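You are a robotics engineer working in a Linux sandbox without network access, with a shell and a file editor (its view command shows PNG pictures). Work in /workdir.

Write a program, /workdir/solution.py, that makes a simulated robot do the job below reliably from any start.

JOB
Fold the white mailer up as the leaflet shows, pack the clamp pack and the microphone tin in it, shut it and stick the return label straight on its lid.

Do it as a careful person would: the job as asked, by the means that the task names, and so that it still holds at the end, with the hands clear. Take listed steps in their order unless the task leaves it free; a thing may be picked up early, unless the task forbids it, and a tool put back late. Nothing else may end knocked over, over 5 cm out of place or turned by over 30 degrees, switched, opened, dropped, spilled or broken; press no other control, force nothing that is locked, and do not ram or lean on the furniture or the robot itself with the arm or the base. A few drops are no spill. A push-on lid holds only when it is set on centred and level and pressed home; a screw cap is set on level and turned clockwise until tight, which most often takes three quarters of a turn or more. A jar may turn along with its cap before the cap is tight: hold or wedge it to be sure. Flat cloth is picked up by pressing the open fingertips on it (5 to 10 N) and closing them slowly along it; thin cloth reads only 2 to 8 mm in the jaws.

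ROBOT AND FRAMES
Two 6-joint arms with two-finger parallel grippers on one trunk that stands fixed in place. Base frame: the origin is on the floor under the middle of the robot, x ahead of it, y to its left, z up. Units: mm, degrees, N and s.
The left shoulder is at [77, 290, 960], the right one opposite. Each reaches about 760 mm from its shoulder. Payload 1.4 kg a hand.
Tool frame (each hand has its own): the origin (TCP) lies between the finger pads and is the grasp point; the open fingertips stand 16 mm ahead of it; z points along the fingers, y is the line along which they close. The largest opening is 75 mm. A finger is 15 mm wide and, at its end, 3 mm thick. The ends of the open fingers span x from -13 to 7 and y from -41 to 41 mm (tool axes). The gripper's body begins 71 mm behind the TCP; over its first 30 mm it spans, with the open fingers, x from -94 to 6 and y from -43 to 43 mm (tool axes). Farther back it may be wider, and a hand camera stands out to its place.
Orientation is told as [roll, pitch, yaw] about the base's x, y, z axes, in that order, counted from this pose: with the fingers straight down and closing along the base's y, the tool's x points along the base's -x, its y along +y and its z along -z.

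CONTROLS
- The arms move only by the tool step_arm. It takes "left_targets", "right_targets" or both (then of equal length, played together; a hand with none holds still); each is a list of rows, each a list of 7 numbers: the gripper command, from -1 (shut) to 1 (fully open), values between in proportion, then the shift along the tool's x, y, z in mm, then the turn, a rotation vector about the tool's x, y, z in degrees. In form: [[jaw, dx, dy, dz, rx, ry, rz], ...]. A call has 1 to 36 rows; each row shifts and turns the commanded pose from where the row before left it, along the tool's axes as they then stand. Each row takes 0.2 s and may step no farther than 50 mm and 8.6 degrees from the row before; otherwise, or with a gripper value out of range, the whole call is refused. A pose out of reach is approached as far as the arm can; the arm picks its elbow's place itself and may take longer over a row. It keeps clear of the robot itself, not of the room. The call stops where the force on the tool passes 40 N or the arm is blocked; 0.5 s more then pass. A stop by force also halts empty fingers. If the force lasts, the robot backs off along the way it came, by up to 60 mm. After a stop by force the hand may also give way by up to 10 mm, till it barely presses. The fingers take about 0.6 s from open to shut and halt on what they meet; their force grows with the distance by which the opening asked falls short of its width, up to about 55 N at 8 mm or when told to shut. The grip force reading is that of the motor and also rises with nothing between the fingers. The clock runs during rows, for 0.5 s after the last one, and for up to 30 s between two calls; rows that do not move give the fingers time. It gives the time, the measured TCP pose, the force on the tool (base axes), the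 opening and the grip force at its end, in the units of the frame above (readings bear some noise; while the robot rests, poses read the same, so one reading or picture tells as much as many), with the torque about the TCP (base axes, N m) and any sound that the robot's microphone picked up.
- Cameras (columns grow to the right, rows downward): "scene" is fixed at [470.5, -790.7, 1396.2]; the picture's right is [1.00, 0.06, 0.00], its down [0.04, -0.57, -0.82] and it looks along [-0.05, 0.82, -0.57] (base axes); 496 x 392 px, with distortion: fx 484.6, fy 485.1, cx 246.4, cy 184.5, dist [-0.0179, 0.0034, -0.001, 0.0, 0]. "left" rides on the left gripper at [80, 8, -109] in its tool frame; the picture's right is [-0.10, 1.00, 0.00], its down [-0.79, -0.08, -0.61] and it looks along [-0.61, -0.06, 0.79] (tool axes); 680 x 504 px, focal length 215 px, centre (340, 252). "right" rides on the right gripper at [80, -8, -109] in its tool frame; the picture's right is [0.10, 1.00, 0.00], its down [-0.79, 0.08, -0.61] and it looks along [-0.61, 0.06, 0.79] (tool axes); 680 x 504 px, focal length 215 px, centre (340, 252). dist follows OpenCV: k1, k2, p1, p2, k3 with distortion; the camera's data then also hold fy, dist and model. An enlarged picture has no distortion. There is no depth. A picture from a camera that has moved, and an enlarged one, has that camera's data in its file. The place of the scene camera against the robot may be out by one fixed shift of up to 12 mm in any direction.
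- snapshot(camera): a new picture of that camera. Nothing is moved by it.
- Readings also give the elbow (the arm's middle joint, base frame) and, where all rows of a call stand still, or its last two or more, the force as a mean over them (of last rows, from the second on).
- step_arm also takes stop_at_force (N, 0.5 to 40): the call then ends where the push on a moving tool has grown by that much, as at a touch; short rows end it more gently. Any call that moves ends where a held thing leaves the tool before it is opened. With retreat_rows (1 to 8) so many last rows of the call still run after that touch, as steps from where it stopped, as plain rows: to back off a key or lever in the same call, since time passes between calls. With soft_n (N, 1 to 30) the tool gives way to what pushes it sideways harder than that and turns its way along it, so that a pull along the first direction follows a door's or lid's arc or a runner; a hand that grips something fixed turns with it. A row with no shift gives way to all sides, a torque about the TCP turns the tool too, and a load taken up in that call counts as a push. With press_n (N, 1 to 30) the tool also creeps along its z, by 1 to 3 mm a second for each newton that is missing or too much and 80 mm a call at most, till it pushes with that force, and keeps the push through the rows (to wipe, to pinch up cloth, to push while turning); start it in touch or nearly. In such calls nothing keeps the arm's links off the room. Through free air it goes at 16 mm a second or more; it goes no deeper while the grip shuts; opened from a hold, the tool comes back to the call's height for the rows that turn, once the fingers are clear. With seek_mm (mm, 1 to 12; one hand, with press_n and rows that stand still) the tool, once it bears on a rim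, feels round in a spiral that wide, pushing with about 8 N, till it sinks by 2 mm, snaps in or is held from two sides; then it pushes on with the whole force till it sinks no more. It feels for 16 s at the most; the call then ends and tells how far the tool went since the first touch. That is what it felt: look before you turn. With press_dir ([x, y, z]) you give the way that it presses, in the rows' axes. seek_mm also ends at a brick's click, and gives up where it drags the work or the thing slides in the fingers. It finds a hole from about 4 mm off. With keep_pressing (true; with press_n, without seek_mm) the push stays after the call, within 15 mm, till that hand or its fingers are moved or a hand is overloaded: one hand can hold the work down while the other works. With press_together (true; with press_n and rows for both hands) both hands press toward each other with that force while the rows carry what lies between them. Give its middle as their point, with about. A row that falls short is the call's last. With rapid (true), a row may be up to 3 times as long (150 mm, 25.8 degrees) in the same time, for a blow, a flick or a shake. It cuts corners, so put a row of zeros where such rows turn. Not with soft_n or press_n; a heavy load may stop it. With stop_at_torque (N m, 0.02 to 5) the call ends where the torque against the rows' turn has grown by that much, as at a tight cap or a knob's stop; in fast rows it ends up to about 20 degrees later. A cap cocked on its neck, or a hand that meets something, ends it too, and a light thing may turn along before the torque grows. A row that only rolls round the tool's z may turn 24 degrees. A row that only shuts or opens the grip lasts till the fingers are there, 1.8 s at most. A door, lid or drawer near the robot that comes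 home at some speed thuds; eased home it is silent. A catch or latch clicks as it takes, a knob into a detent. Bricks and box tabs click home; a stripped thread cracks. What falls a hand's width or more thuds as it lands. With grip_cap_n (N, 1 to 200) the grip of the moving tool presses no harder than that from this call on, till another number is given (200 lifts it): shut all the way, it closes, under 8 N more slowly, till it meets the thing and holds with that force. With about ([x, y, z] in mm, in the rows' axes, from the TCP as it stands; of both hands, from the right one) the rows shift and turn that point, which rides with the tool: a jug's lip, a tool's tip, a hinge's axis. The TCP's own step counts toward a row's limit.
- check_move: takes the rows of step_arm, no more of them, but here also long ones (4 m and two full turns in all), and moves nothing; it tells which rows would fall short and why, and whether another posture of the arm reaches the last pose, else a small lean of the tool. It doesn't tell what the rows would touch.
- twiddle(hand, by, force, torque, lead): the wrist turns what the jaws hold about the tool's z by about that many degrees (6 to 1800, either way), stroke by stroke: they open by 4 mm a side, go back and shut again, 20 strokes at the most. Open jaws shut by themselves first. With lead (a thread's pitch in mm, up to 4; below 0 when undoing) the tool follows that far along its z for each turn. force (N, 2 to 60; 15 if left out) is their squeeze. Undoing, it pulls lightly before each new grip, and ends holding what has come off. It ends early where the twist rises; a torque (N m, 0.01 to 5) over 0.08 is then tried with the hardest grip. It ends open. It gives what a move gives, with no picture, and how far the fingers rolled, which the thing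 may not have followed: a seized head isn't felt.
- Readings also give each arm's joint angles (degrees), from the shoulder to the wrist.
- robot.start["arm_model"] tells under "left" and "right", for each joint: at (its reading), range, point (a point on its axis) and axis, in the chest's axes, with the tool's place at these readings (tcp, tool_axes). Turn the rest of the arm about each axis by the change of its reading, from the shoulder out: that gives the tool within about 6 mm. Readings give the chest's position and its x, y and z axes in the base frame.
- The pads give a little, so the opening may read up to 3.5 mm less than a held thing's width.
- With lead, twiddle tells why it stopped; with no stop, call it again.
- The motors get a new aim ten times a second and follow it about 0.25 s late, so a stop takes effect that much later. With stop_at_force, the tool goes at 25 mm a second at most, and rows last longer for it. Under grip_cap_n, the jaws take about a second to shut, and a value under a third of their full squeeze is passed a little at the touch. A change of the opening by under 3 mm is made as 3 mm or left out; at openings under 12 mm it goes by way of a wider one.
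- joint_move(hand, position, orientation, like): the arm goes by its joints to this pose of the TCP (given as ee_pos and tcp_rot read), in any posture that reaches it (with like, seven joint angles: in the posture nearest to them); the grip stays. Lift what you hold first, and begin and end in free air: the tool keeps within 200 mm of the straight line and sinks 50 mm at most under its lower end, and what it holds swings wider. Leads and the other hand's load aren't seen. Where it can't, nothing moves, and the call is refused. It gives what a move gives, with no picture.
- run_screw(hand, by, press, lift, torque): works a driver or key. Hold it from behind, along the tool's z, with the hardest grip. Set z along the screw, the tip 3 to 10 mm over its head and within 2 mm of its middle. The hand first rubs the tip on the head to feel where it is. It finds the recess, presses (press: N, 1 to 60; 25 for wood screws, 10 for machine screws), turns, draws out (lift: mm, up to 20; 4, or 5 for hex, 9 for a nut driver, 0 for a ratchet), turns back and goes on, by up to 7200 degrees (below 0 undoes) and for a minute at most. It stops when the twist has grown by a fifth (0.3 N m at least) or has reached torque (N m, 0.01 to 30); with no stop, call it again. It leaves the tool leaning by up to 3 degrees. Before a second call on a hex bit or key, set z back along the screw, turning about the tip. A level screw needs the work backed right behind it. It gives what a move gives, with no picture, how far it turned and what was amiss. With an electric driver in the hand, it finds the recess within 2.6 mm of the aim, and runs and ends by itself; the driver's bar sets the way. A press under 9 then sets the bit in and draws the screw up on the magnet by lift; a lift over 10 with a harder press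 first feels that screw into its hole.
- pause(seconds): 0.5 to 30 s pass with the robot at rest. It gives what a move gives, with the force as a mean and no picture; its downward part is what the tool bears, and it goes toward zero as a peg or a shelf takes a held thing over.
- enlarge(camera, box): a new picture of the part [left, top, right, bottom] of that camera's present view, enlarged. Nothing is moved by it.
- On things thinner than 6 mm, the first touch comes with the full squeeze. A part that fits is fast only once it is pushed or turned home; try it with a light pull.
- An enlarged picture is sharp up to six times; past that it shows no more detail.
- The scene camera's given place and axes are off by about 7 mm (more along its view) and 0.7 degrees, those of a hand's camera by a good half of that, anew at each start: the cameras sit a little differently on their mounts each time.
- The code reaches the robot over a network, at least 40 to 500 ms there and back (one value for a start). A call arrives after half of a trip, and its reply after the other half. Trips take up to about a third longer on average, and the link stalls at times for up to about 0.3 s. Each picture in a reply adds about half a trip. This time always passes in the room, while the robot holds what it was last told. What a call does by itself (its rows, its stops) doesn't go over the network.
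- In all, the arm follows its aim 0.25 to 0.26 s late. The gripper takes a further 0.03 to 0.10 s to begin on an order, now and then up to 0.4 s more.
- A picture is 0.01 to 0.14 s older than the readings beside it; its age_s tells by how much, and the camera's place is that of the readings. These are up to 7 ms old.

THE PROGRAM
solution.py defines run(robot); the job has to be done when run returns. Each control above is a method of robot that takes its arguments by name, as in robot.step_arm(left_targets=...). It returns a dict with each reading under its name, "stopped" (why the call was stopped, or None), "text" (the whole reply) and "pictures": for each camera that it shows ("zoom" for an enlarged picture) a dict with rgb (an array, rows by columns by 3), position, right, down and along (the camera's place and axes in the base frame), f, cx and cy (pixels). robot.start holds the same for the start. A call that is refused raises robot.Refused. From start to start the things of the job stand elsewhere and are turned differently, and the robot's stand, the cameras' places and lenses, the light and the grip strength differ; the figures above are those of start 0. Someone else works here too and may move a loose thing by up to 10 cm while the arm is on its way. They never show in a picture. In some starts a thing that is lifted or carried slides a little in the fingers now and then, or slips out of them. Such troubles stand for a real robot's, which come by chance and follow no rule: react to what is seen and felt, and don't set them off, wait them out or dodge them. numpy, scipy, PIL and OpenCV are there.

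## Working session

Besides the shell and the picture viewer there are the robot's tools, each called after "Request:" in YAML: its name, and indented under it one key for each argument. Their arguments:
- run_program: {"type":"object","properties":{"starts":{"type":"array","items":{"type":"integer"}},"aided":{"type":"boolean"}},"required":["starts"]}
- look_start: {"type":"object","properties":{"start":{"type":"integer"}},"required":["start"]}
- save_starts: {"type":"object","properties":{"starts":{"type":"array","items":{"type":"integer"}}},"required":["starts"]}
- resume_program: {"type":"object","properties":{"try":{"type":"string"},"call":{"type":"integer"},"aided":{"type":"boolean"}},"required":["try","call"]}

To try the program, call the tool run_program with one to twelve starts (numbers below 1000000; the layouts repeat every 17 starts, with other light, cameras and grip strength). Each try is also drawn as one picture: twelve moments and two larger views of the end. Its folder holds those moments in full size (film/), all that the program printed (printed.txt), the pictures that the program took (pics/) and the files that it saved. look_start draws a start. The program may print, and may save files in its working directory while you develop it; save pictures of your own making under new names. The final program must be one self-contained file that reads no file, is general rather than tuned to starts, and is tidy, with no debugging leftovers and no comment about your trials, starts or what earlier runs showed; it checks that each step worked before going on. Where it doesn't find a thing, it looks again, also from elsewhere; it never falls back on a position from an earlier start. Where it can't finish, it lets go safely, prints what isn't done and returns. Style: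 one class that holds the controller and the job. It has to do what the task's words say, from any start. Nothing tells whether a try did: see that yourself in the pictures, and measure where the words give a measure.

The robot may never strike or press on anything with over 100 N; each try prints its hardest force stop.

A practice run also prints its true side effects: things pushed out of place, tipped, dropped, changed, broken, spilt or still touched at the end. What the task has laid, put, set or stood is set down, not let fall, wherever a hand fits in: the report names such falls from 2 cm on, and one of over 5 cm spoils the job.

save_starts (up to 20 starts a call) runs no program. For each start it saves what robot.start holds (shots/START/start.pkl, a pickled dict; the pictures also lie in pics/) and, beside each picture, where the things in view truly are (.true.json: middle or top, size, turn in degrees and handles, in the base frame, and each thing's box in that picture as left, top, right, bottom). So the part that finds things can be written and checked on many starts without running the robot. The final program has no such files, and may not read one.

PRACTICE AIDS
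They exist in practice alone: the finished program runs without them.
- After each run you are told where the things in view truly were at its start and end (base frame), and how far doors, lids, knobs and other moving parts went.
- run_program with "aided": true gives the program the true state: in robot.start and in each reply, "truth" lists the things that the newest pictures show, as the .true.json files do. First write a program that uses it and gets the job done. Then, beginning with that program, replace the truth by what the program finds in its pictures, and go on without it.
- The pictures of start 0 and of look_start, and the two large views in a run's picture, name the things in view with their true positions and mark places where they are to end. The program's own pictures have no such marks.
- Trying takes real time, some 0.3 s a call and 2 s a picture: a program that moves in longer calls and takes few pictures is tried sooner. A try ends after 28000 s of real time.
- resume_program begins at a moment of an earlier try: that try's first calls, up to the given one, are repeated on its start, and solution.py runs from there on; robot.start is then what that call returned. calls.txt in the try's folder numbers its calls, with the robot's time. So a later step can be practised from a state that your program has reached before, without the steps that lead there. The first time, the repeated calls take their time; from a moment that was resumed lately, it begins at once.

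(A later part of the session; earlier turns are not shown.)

```bash
cd /workdir && ls && wc -l dev/*.py | tail -70
```

```text
bench
dev
dev083
dev084
dev093
dry.py
ed.py
hist.py
hs.py
jd.py
lg.py
ll.sh
mk.py
out.sh
pics
runs
shots
show.py
solution.py
start0
sumr.py
tmp
tr.py
     2 dev/all.py
    76 dev/base.py
    17 dev/common.py
   497 dev/core.py
    96 dev/devtools.py
    15 dev/e1.py
    21 dev/e10.py
    33 dev/e11.py
    36 dev/e12.py
    19 dev/e13.py
    11 dev/e14.py
    23 dev/e15.py
     7 dev/e16.py
    22 dev/e17.py
    10 dev/e18.py
    36 dev/e19.py
    27 dev/e2.py
    11 dev/e20.py
    17 dev/e21.py
    26 dev/e22.py
     4 dev/e23.py
     7 dev/e24.py
    12 dev/e25.py
    12 dev/e26.py
    11 dev/e27.py
     5 dev/e28.py
     6 dev/e29.py
    29 dev/e3.py
     6 dev/e30.py
    20 dev/e31.py
     9 dev/e32.py
    17 dev/e33.py
    13 dev/e34.py
    19 dev/e35.py
    18 dev/e36.py
    11 dev/e37.py
     9 dev/e38.py
     8 dev/e39.py
    12 dev/e4.py
     3 dev/e40.py
    11 dev/e41.py
    19 dev/e42.py
    19 dev/e43.py
     2 dev/e44.py
     5 dev/e44d.py
     4 dev/e45d.py
     8 dev/e46d.py
     2 dev/e47.py
     5 dev/e48.py
    20 dev/e5.py
    33 dev/e6.py
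    17 dev/e7.py
    20 dev/e8.py
    20 dev/e9.py
   195 dev/fit.py
    68 dev/flat.py
   478 dev/fold.py
   402 dev/fold_076.py
   402 dev/fold_078.py
   399 dev/fold_firm.py
   256 dev/fold_q.py
   273 dev/fold_q5.py
   228 dev/fold_w.py
   413 dev/job.py
    44 dev/kin.py
   125 dev/plan.py
    82 dev/see.py
    65 dev/things.py
  4848 total
```

```bash
cd /workdir && cat dev/core.py
```

```text
import re
from contextlib import suppress
from functools import partial
from itertools import islice, product
from operator import itemgetter

import numpy as np
import cv2
from scipy.ndimage import distance_transform_edt
from scipy.optimize import least_squares
from scipy.spatial.transform import Rotation

HANDS = ('left', 'right')
SIDE = {'left': 1, 'right': -1}
OTHER = {'left': 'right', 'right': 'left'}
JOINTS = [0, 1, 3, 4, 5, 6]
DOWN = np.diag([-1.0, 1.0, -1.0])
TIP = np.array([1.0, 0.0, 16.0])
STIFFNESS = np.array([80.0, 80.0, 80.0, 10.0, 10.0, 10.0])
TABLE = 740.0
CARD = 3.0
OPEN = 75.0
LID_TOP = 58.0
THING_TOP = 760.5
LABEL_TOP = 815.5
PACKING_LEAN = 29.0
TUCK_JAW = 38.0
TUCK_BEND = 110.0
HALF_OUTLINE = [(260.3, 0), (260.3, 46), (258.8, 53.5), (254, 61.2), (246.5, 66.1), (239, 67.6), (210, 67.6), (209.5, 73.1),
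                (202.5, 73.2), (185.5, 120.4), (154.2, 120.4), (141.4, 112.6), (130.8, 104.6), (122.1, 96.1), (116, 87.3),
                (113, 80.2), (107, 81.3), (105.6, 102.7), (91.3, 127.6), (59.2, 127.7), (55, 123.6), (53.3, 123.6), (53.3, 141.4),
                (49.1, 141.8), (45.9, 202.5), (10.3, 202.5), (7.8, 205.6), (-7.8, 205.6), (-10.3, 202.5), (-45.9, 202.5),
                (-49.1, 141.8), (-53.3, 141.4), (-53.3, 123.6), (-55, 123.6), (-59.2, 127.7), (-91.3, 127.6), (-105.6, 102.7),
                (-107, 81.3), (-109, 80.8), (-109, 11), (-103.4, 9.4), (-99.4, 5.4), (-98, 0)]
OUTLINE = np.array(HALF_OUTLINE + [(u, -v) for u, v in HALF_OUTLINE[-2:0:-1]])

UP = np.array([0.0, 0.0, 1.0])
CELL = 3.0
MAP = np.stack(np.meshgrid(np.arange(60, 820, CELL), np.arange(-570, 571, CELL), TABLE, indexing='ij'), -1)[:, :, 0]

# The panels of the blank, lying flat: u runs from the front wall to the lid and v to the left.
# name: (the panel that it hangs on, a point of its crease, the way it extends from there, its outline)
PANELS = {
    'base': (None, (0, 0), (0, 0), [(51.4, 83.3), (-51.4, 83.3), (-51.4, -83.3), (51.4, -83.3)]),
    'front': ('base', (-51.4, 0), (-1, 0), [(-51.4, 80.8), (-109, 80.8), (-109, -80.8), (-51.4, -80.8)]),
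    'back': ('base', (51.4, 0), (1, 0), [(108.6, 80.8), (51.4, 80.8), (51.4, -80.8), (108.6, -80.8)]),
    'lid': ('back', (108.6, 0), (1, 0), [(208.5, 73.1), (108.6, 73.1), (108.6, -73.1), (208.5, -73.1)]),
    'flap': ('lid', (208.5, 0), (1, 0), [(260.3, 46), (254, 61.2), (239, 67.6), (208.5, 67.6), (208.5, -67.6), (239, -67.6),
                                         (254, -61.2), (260.3, -46)])}
for hand, side in SIDE.items():
    for name, parent, crease, outline in (
            ('front ear', 'front', 80, [(-55, 80), (-55, 124), (-59.2, 127.7), (-91.3, 127.6), (-105.6, 102.7), (-107, 80)]),
            ('back ear', 'back', 80, [(107, 80), (105.6, 102.7), (91.3, 127.6), (59.2, 127.7), (55, 124), (55, 80)]),
            ('outer', 'base', 83.3, [(53.3, 83.3), (53.3, 140.3), (-53.3, 140.3), (-53.3, 83.3)]),
            ('top', hand + ' outer', 140.3, [(49.1, 140.3), (49.1, 147.1), (-49.1, 147.1), (-49.1, 140.3)]),
            ('inner', hand + ' top', 147.1, [(49, 147.1), (45.9, 202.5), (-45.9, 202.5), (-49, 147.1)]),
            ('wing', 'lid', 71.7, [(203, 71.7), (185.5, 120.4), (154.2, 120.4), (130.8, 104.6), (116, 87.3), (110, 71.7)])):
        PANELS[hand + ' ' + name] = (parent, (0, side * crease), (0, side), [(u, side * v) for u, v in outline][::side])

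# name: (its outline from above, the weights of red, green and blue that bring it out)
RECTANGLE = np.array([(1, 1), (-1, 1), (-1, -1), (1, -1)]) / 2
THINGS = {'clamp pack': (RECTANGLE * (56, 40), (1.6, 0, -1.6)),
          'microphone tin': (24 * np.array([(np.cos(a), np.sin(a)) for a in np.radians(range(0, 360, 10))]), (-5, 3, 2)),
          'return label': (RECTANGLE * (85, 60), (0, 0, 1.1))}


def turn(x=0.0, y=0.0, z=0.0):
    """The rotation matrix of a rotation vector in degrees."""
    return Rotation.from_rotvec([x, y, z], degrees=True).as_matrix()


def turn_of(R):
    """The rotation vector, in degrees, of a rotation matrix."""
    return Rotation.from_matrix(R).as_rotvec(degrees=True)


def unit(v):
    return np.asarray(v, float) / np.linalg.norm(v)


class MailerJob:
    def __init__(self, robot):
        self.robot = robot
        self.state = robot.start
        self.arm = {h: self.read_arm(h) for h in HANDS}
        self.offset = {h: np.zeros(6) for h in HANDS}
        self.command = {h: self.reading(h) for h in HANDS}
        self.goal = {h: self.full(self.tip(h)) for h in HANDS}
        self.jaw = {h: self.state[h + '_grip_width'] for h in HANDS}
        self.given_mount = {}
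        for h in HANDS:
            p, R = self.reading(h)
            cp, cR = self.given_camera(self.state['pictures'][h])
            self.given_mount[h] = (R.T @ (cp - p), R.T @ cR)
        self.mount = dict(self.given_mount)
        self.white, self.lens = {}, {}
        for camera, picture in self.state['pictures'].items():
            rgb = cv2.blur(picture['rgb'], (3, 3))
            self.white[camera] = np.median(rgb[rgb[..., 2] >= np.percentile(rgb[..., 2], 97)], axis=0).astype(np.float32)
            self.lens[camera] = dict(zip('pR', self.given_camera(picture)), size=np.array(rgb.shape[1::-1]),
                                     **{key: picture[key] for key in ('f', 'cx', 'cy')})
        self.box_p, self.box_R = np.zeros(3), np.eye(3)
        self.angle = dict.fromkeys(PANELS, 0.0)
        self.rim = self.blank_edges()
        self.carries = np.array([[self.hangs_on(b, a) for b in PANELS] for a in PANELS])
        self.grips = {}
        self.clicks = 0
        self.adrift = set()
        self.views = []
        self.room = None

    def call(self, control, **arguments):
        try:
            reply = getattr(self.robot, control)(**arguments)
        except self.robot.Refused as refusal:
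            raise RuntimeError(str(refusal))
        self.clicks += 'click' in reply['text']
        return reply

    # ---------------------------------------------------------------- kinematics

    def read_arm(self, hand):
        model = self.state['arm_model'][hand]
        chest = np.array(self.state['chest position'])
        axis = np.array([unit(a) for a in np.array(model['axis'])[JOINTS]])
        low, high = np.array(model['range'])[JOINTS].T
        return dict(at=np.array(model['at'])[JOINTS], low=low, high=high, axis=axis,
                    point=np.array(model['point'])[JOINTS] + chest,
                    cross=np.array([np.cross(np.eye(3), a) for a in axis]), tcp=np.array(model['tcp']) + chest,
                    tool=Rotation.from_matrix(np.array(model['tool_axes']).T).as_matrix())

    def chain(self, hand, q):
        """The TCP's pose and the joints' points and axes at these joint angles."""
        arm = self.arm[hand]
        R, t = np.eye(3), np.zeros(3)
        points, axes = [], []
        for K, a, p, d in zip(arm['cross'], arm['axis'], arm['point'], np.radians(q - arm['at'])):
            points.append(R @ p + t)
            axes.append(R @ a)
            M = np.eye(3) + np.sin(d) * K + (1 - np.cos(d)) * K @ K
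            t = t + R @ (p - M @ p)
            R = R @ M
        return R @ arm['tcp'] + t, R @ arm['tool'], np.array(points), np.array(axes)

    def solve(self, hand, p, R, q):
        """Joint angles near q for a TCP pose, and by how many mm the pose is missed."""
        arm = self.arm[hand]
        for _ in range(60):
            pq, Rq, points, axes = self.chain(hand, q)
            e = np.r_[p - pq, 150 * np.radians(turn_of(R @ Rq.T))]
            miss = np.linalg.norm(e)
            if miss < 0.05:
                break
            J = np.hstack([np.cross(axes, pq - points), 150 * axes]).T
            dq = np.degrees(J.T @ np.linalg.solve(J @ J.T + (20 + miss) * np.eye(6), e))
            new = np.clip(q + dq * min(1, 25 / np.abs(dq).max()), arm['low'], arm['high'])
            if np.abs(new - q).max() < 0.005:
                break
            q = new
        return q, miss

    def margin(self, hand, q):
        return min((q - self.arm[hand]['low']).min(), (self.arm[hand]['high'] - q).min())

    def joints(self, hand):
        return np.array(self.state[hand + '_joint angles'])[JOINTS]

    def reading(self, hand):
        R = Rotation.from_euler('xyz', self.state[hand + '_tcp_rot'], degrees=True).as_matrix() @ DOWN
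        return np.array(self.state[hand + '_ee_pos']), R

    def corrected(self, hand, p, R, q, offset):
        """The true TCP pose that belongs to a pose and joint angles as they are read."""
        p0, R0 = self.chain(hand, q)[:2]
        p1, R1 = self.chain(hand, q + offset)[:2]
        return p + p1 - p0, R1 @ R0.T @ R

    def tip(self, hand):
        """The true pose of the point between the fingertips."""
        p, R = self.corrected(hand, *self.reading(hand), self.joints(hand), self.offset[hand])
        return p + R @ TIP, R

    # ---------------------------------------------------------------- motion

    def track(self, hand, poses, step, swing, spare=1.0):
        """The TCP commands, row by row, that take the fingertips through these true poses, or None.

        A pose is a place and an orientation; the force and torque that the tips are to exert and the opening may follow.
        In the poses themselves the joints have to stay `spare` degrees from their limits.
        """
        p0, R0, W0 = self.goal[hand]
        jaw0 = self.jaw[hand]
        q = self.joints(hand) + self.offset[hand]
        out = []
        for pose in poses:
            p1, R1, W1 = self.full(pose)
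            jaw1 = pose[3] if len(pose) > 3 else jaw0
            w = turn_of(R0.T @ R1)
            rows = np.linalg.norm(w) / swing + np.linalg.norm(W1 - W0) / 5
            n = max(1, int(np.ceil(max(rows, np.linalg.norm(p1 - p0) / step))))
            for s in np.arange(1, n + 1) / n:
                p, R, W = p0 + s * (p1 - p0), R0 @ turn(*(s * w)), W0 + s * (W1 - W0)
                q, miss = self.solve(hand, p - R @ TIP, R, q)
                points, axes = self.chain(hand, q)[2:]
                torques = np.cross(axes, (p - points) / 1000) @ W[:3] + axes @ W[3:]
                aim = q - self.offset[hand] + np.degrees(torques / STIFFNESS)
                if miss > 1.0 or min(self.margin(hand, aim), self.margin(hand, q) + 1) < (spare if s == 1 else 1):
                    return None
                out.append((*self.chain(hand, aim)[:2], jaw0 + s * (jaw1 - jaw0)))
            p0, R0, W0, jaw0 = p1, R1, W1, jaw1
        return out

    @staticmethod
    def full(pose):
        load = pose[2] if len(pose) > 2 else []
        return np.array(pose[0], float), pose[1], np.r_[load, np.zeros(6 - len(load))]

    def rows(self, aims, longest=1):
        """The rows that take the hands' commands through a list of aims, and for each row the aim that it leads to."""
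        rows, index, command = {h: [] for h in aims[0]}, [], dict(self.command)
        for k, aim in enumerate(aims):
            steps = {h: (p - command[h][0], turn_of(command[h][1].T @ R)) for h, (p, R, _) in aim.items()}
            parts = 1 + int(max(max(np.linalg.norm(d) / 48, np.linalg.norm(w) / 8.5) for d, w in steps.values()) / longest)
            for h, (d, w) in steps.items():
                for i in range(parts):
                    R = command[h][1] @ turn(*(w * i / parts))
                    row = np.r_[np.clip(aim[h][2] / 37.5 - 1, -1, 1), R.T @ d / parts, w / parts]
                    rows[h].append([round(float(x), 5) for x in row])
                command[h] = aim[h][:2]
            index += [k] * parts
        return rows, index

    def hindrance(self, hand, poses):
        """What keeps the hand from going through these poses; empty if nothing does."""
        aims = self.track(hand, poses, 40, 8)
        if aims is None:
            return 'out of reach'
        rows = self.rows([{hand: aim} for aim in aims[::-1 - len(aims) // 36][::-1]], longest=100)[0]
        text = self.call('check_move', **{hand + '_targets': rows[hand]})['text']
        return text if 'short' in text else ''

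    def reaches(self, hand, poses):
        return self.track(hand, poses, 40, 8, spare=6) is not None and not self.hindrance(hand, poses)

    def off_body(self, hand, poses):
        """These poses, with the hand leaning away from the robot by as much as keeps it off the robot's body."""
        if any(min(p[0], p[0] - 130 * R[0, 2]) < 265 and p[2] < TABLE + 200 for p, R, *_ in poses):
            for lean in range(0, 19, 3):
                leaning = [(p, turn(y=lean) @ R, *more) for p, R, *more in poses]
                hindrance = self.hindrance(hand, leaning)
                if hindrance == 'out of reach':
                    break
                if 'body' not in hindrance:
                    if lean: self.log('   dodge', hand, lean)  # dev
                    return leaning
        return poses

    def move(self, left=None, right=None, jaw=None, step=30.0, swing=7.0, rest=0, **options):
        """Take the fingertips of one hand or both through lists of true poses; raises RuntimeError if they are stopped."""
        self.jaw.update(jaw or {})
        paths = {h: self.off_body(h, poses) for h, poses in zip(HANDS, (left, right)) if poses is not None}
        tracks = {h: self.track(h, poses, step, swing) for h, poses in paths.items()}
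        if any(t is None for t in tracks.values()):
            raise RuntimeError('a pose is out of reach')
        still = {h: (*self.command[h], self.jaw[h]) for h in HANDS}
        aims = [{h: t[min(k, len(t) - 1)] if t else still[h] for h, t in tracks.items()}
                for k in range(max(map(len, tracks.values())) + rest)]
        goals = {**self.goal, **{h: self.full(path[-1]) for h, path in paths.items() if path}}
        while aims:
            rows, index = self.rows(aims)
            done = index[36] if len(index) > 36 else len(aims)
            self.state = self.call('step_arm', **{h + '_targets': r[:np.searchsorted(index, done)] for h, r in rows.items()}, **options)
            stop = self.state['stopped'] or ''.join(re.findall('.*out of reach.*', self.state['text']))
            if not stop:
                for h, (p, R, width) in aims[done - 1].items():
                    self.command[h], self.jaw[h] = (p, R), width
                aims = aims[done:]
                continue
            row = re.search(r'row (\d+)', stop)
            done = index[min(int(row.group(1)), len(index)) - 1] if row else 0
            short = re.search(r'short by ([\d.]+) mm and ([\d.]+) degrees', stop)
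            near = not self.state['stopped'] and short and float(short.group(1)) < 12 and float(short.group(2)) < 7
            for h in HANDS if self.state['stopped'] else rows:
                self.command[h], self.goal[h] = aims[done][h][:2] if near else self.reading(h), self.full(self.tip(h))
                self.jaw[h] = aims[done].get(h, still[h])[2]
                self.adrift.add(h)
            if not near and 'left the tool' not in stop:
                raise RuntimeError(stop)
            aims = [{**still, **aim} for aim in aims[done + bool(near):]]
        self.goal = goals

    def anchor(self, hand):
        """After a stop the commanded pose is known only roughly; in free air, set it outright."""
        if hand in self.adrift:
            p, R = self.command[hand]
            with suppress(RuntimeError):
                self.state = self.call('joint_move', hand=hand, position=p.tolist(), like=list(self.state[hand + '_joint angles']),
                                       orientation=Rotation.from_matrix(R @ DOWN).as_euler('xyz', degrees=True).tolist())
                self.adrift.discard(hand)

    def go(self, hand, *poses, jaw=None, **options):
        self.move(**{hand: list(poses)}, jaw=None if jaw is None else {hand: jaw}, **options)

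    def settle(self, hand, p, R, within=1.0, tries=3):
        """Bring the fingertips to a pose, making up for the joints' friction."""
        for _ in range(tries):
            error = p - self.tip(hand)[0]
            if np.linalg.norm(error) < within:
                break
            self.go(hand, (self.goal[hand][0] + error, R, self.goal[hand][2]), rest=1)

    def guide(self, hand, poses):
        """Go from pose to pose, aiming beyond each by as much as the fingertips have been trailing."""
        lag = self.goal[hand][0] - self.tip(hand)[0]
        for p, *rest in poses:
            lag = np.clip(lag, -35, 35)
            self.go(hand, (p + lag, *rest), step=7, rest=1)
            lag = lag + 0.7 * (p - self.tip(hand)[0])

    def touch(self, hand, p, R, load):
        """The end of a path that comes gently onto a surface at p and then leans on it with this load."""
        load = self.full((p, R, load))[2]
        way = unit(load[:3])
        return ([(p - d * way, R) for d in (14, 9, 6, 4, 2, 0)] + [(p, R, load * f / np.linalg.norm(load[:3])) for f in (1, 2, 3, 3)]
                + [(p, R, load)])

    def width(self, hand):
        return self.state[hand + '_grip_width']

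    def at(self, u, v, z):
        """The place in the room of a point in the mailer's frame, z above the table."""
        return self.box_p + self.box_R @ np.array([u, v, z], float)

    def local(self, p):
        return self.box_R.T @ (p - self.box_p)

    # ---------------------------------------------------------------- cameras

    @staticmethod
    def given_camera(picture):
        axes = np.c_[picture['right'], picture['down'], picture['along']]
        return np.array(picture['position']), Rotation.from_matrix(axes).as_matrix()

    def camera(self, hand):
        p, R = self.tip(hand)
        return p + R @ (self.mount[hand][0] - TIP), R @ self.mount[hand][1]

    def look(self, camera, box=None):
        """A new picture, with the camera's pose as well as it is known."""
        if box is None:
            reply = self.call('snapshot', camera=camera)
        else:
            reply = self.call('enlarge', camera=camera, box=[int(round(b)) for b in box])
        picture = dict(next(iter(reply['pictures'].values())), camera=camera)
        picture['p'], picture['R'] = self.given_camera(picture)
        if camera != 'scene':
            picture['p'], picture['R'] = self.camera(camera)
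        self.on_look(camera, picture, reply)
        return picture

    @staticmethod
    def project(picture, points):
        X = (np.asarray(points, float) - picture['p']) @ picture['R']
        return np.array([picture['cx'], picture['cy']]) + picture['f'] * X[..., :2] / np.maximum(X[..., 2:], 1.0)

    @staticmethod
    def sample(image, uv):
        uv = (uv - 0.5).astype(np.float32)
        return cv2.remap(image, uv[..., 0], uv[..., 1], cv2.INTER_LINEAR, borderMode=cv2.BORDER_CONSTANT,
                         borderValue=(np.nan,) * 4)

    @staticmethod
    def rim_points(outline, step=6.0):
        """Points along a closed outline, with their outward normals."""
        points, normals = [], []
        for a, b in zip(outline, np.roll(outline, -1, 0)):
            length = np.linalg.norm(b - a)
            if length >= 7:
                t = (b - a) / length
                n = max(1, int((length - 4) / step))
                for s in (np.arange(n) + 0.5) / n * (length - 4) + 2:
                    points.append(a + t * s)
                    normals.append([t[1], -t[0]])
        return np.array(points), np.array(normals)

    def fit_blank(self, picture, reaches=(30, 20, 12, 6, 4, 3, 3)):
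        """The pose of the flat blank in the camera's axes, from its outline, and the number of points that fit."""
        R, t = picture['R'].T @ self.box_R, picture['R'].T @ (self.box_p - picture['p'])
        rgb = cv2.GaussianBlur(picture['rgb'].astype(np.float32), (0, 0), 0.7)
        rim, normal = self.rim_points(OUTLINE)
        outward = np.c_[normal, np.zeros(len(rim))]
        f, centre = picture['f'], np.array([picture['cx'], picture['cy']])

        def pixel(X):
            return centre + f * X[:, :2] / np.maximum(X[:, 2:], 1.0)

        for reach in reaches:
            facing = (((-R.T @ t)[:2] - rim) * normal).sum(1) > 0
            P = np.c_[rim, np.where(facing, 0.0, CARD)]
            X = P @ R.T + t
            uv = pixel(X)
            n = (pixel(X + np.cross([0, 0, 1], outward) @ R.T) - uv) @ np.array([[0, -1], [1, 0]])
            n *= (np.sign(((pixel(X + outward @ R.T) - uv) * n).sum(1)) / (np.linalg.norm(n, axis=1) + 1e-9))[:, None]
            s = np.arange(-reach - 3, reach + 3.01, 0.5)
            strip = self.sample(rgb, uv[:, None] + s[None, :, None] * n[:, None])
            red, blue = strip[..., 0], strip[..., 2]
            fall = np.nan_to_num(blue[:, 4:-8] - blue[:, 8:-4])
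            inside, outside = blue[:, :-12], blue[:, 12:]
            valid = (outside < 0.5 * inside) & (outside < 0.62 * red[:, 12:]) & (inside > 0.55 * red[:, :-12]) & (inside > 50)
            k = (fall * valid * np.exp(-0.5 * (s[6:-6] / reach) ** 2)).argmax(1)
            i = np.arange(len(k))
            good = (fall[i, k] * valid[i, k] > 15) & (X[:, 2] > 20) & (k > 0) & (k < fall.shape[1] - 1)
            if good.sum() < 20:
                return R, t, 0
            k = np.clip(k, 1, fall.shape[1] - 2)
            a, b, c = fall[i, k - 1], fall[i, k], fall[i, k + 1]
            shift = s[6:-6][k] + 0.5 * np.clip(0.5 * (a - c) / np.minimum(a - 2 * b + c, -1e-3), -1, 1)
            seen, n, P = (uv + n * shift[:, None])[good], n[good], P[good]
            for _ in range(6):
                X = P @ R.T + t
                r = ((seen - pixel(X)) * n).sum(1)
                g = f * np.c_[n / X[:, 2:], -(n * X[:, :2]).sum(1) / X[:, 2] ** 2]
                J = np.c_[np.cross(X, g), g]
                w = 1 / (1 + (r / max(0.5, reach / 6)) ** 2)
                dx = np.linalg.solve(J.T @ (J * w[:, None]) + np.diag([1e3] * 3 + [1e-2] * 3), J.T @ (w * r))
                M = Rotation.from_rotvec(dx[:3]).as_matrix()
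                R, t = M @ R, M @ t + dx[3:]
        return R, t, int((np.abs(r) < 1).sum())

    # ---------------------------------------------------------------- calibration

    def stance(self, hand, p, lean=0.0, side=0.0, roll=0.0):
        """An orientation whose fingers lean away from the shoulder by `lean` and point to the left by `side`."""
        away = p - self.arm[hand]['point'][0]
        return turn(z=np.degrees(np.arctan2(away[1], away[0]))) @ turn(side, -lean) @ turn(z=roll) @ DOWN

    def park(self, hand):
        return np.array([250.0, 330.0 * SIDE[hand], 985.0]), DOWN

    def view_blank(self):
        """Views of the flat blank in many postures: the picture, the readings and the blank's pose in the camera's axes."""
        views = []
        middle = np.clip(self.box_p, [320, -40, TABLE], [440, 40, TABLE])
        for h, s in SIDE.items():
            for u, v, z, lean, side, roll in ((-20, 90, 130, 5, 0, 20), (10, 20, 120, 25, -15, -70), (0, 40, 90, 15, 20, -85),
                                              (0, 90, 100, 0, 0, 0), (30, 30, 130, 30, 0, 10), (30, 20, 90, 20, -15, 75),
                                              (20, 70, 110, 10, 15, 85), (0, 20, 80, 15, 0, 30)):
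                p = middle + [u, s * v, z]
                poses = ((p, self.stance(h, p, lean + more, s * side, s * roll)) for more in (0, 8, 16))
                pose = next((pose for pose in poses if self.reaches(h, [pose])), None)
                if pose:
                    self.go(h, pose, jaw=0, rest=1)
                    picture = self.look(h)
                    R, t, n = self.fit_blank(picture)
                    if n > 60:
                        views.append((picture, *self.reading(h), self.joints(h), R, t))
            self.go(h, self.park(h), step=40)
        return views

    def calibrate(self):
        """Find the joints' offsets, the hand cameras' mounts and the blank's pose from views of the blank, and map the table."""
        def errors(x, batches):
            out = [x[:24] * np.tile([1.5] * 3 + [0.6] * 3 + [0.2] * 3 + [1.5] * 3, 2), 0.02 * x[24:]]
            for h, y in zip(HANDS, (x[:12], x[12:24])):
                self.offset[h] = y[:6] + [0, 0, 0.7, -1.6, 0, 0]
                self.mount[h] = (self.given_mount[h][0] + y[6:9], turn(*y[9:]) @ self.given_mount[h][1])
            for (box_p, box_R, views), y in zip(batches, x[24:].reshape(-1, 3)):
                self.box_p, self.box_R = box_p + [y[0], y[1], 0], turn(z=y[2]) @ box_R
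                for picture, p, R, q, R_seen, t_seen in views:
                    h = picture['camera']
                    p, R = self.corrected(h, p, R, q, self.offset[h])
                    M = self.box_R @ R_seen.T @ (R @ self.mount[h][1]).T
                    out.append(np.r_[self.box_p - M @ R @ (self.mount[h][0] + self.mount[h][1] @ t_seen) - p, 3 * turn_of(M)])
                    picture['R'] = self.box_R @ R_seen.T
                    picture['p'] = self.box_p - picture['R'] @ t_seen
            return np.concatenate(out)

        known = dict(self.offset), dict(self.mount)
        views = self.view_blank()
        batches = self.views + [(self.box_p, self.box_R, views)]
        fit = least_squares(errors, np.zeros(24 + 3 * len(batches)), loss='soft_l1', f_scale=2.0, args=(batches,))
        misses = np.linalg.norm(errors(fit.x, batches)[len(fit.x):].reshape(-1, 6), axis=1)[-len(views):]
        self.log('calibrated on %d views to' % len(views), np.sort(misses)[-4:], fit.x[:24])
        fitting = [view for view, miss in zip(views, misses) if miss < 5]
        if min(sum(view[0]['camera'] == h for view in fitting) for h in HANDS) < 5:
            self.offset, self.mount = known
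            raise RuntimeError('the views of the blank do not agree')
        self.views.append((*batches[-1][:2], fitting))
        for h in HANDS:
            self.goal[h] = self.full(self.tip(h))
        self.survey([view[0] for view in fitting] + [self.look(h) for h in HANDS])

    def facing(self, fingers, camera):
        """The orientation with the fingers along one direction and the camera toward another (mailer's axes)."""
        z = unit(fingers)
        x = unit(camera - (camera @ z) * z)
        return self.box_R @ np.c_[x, np.cross(z, x), z]
```

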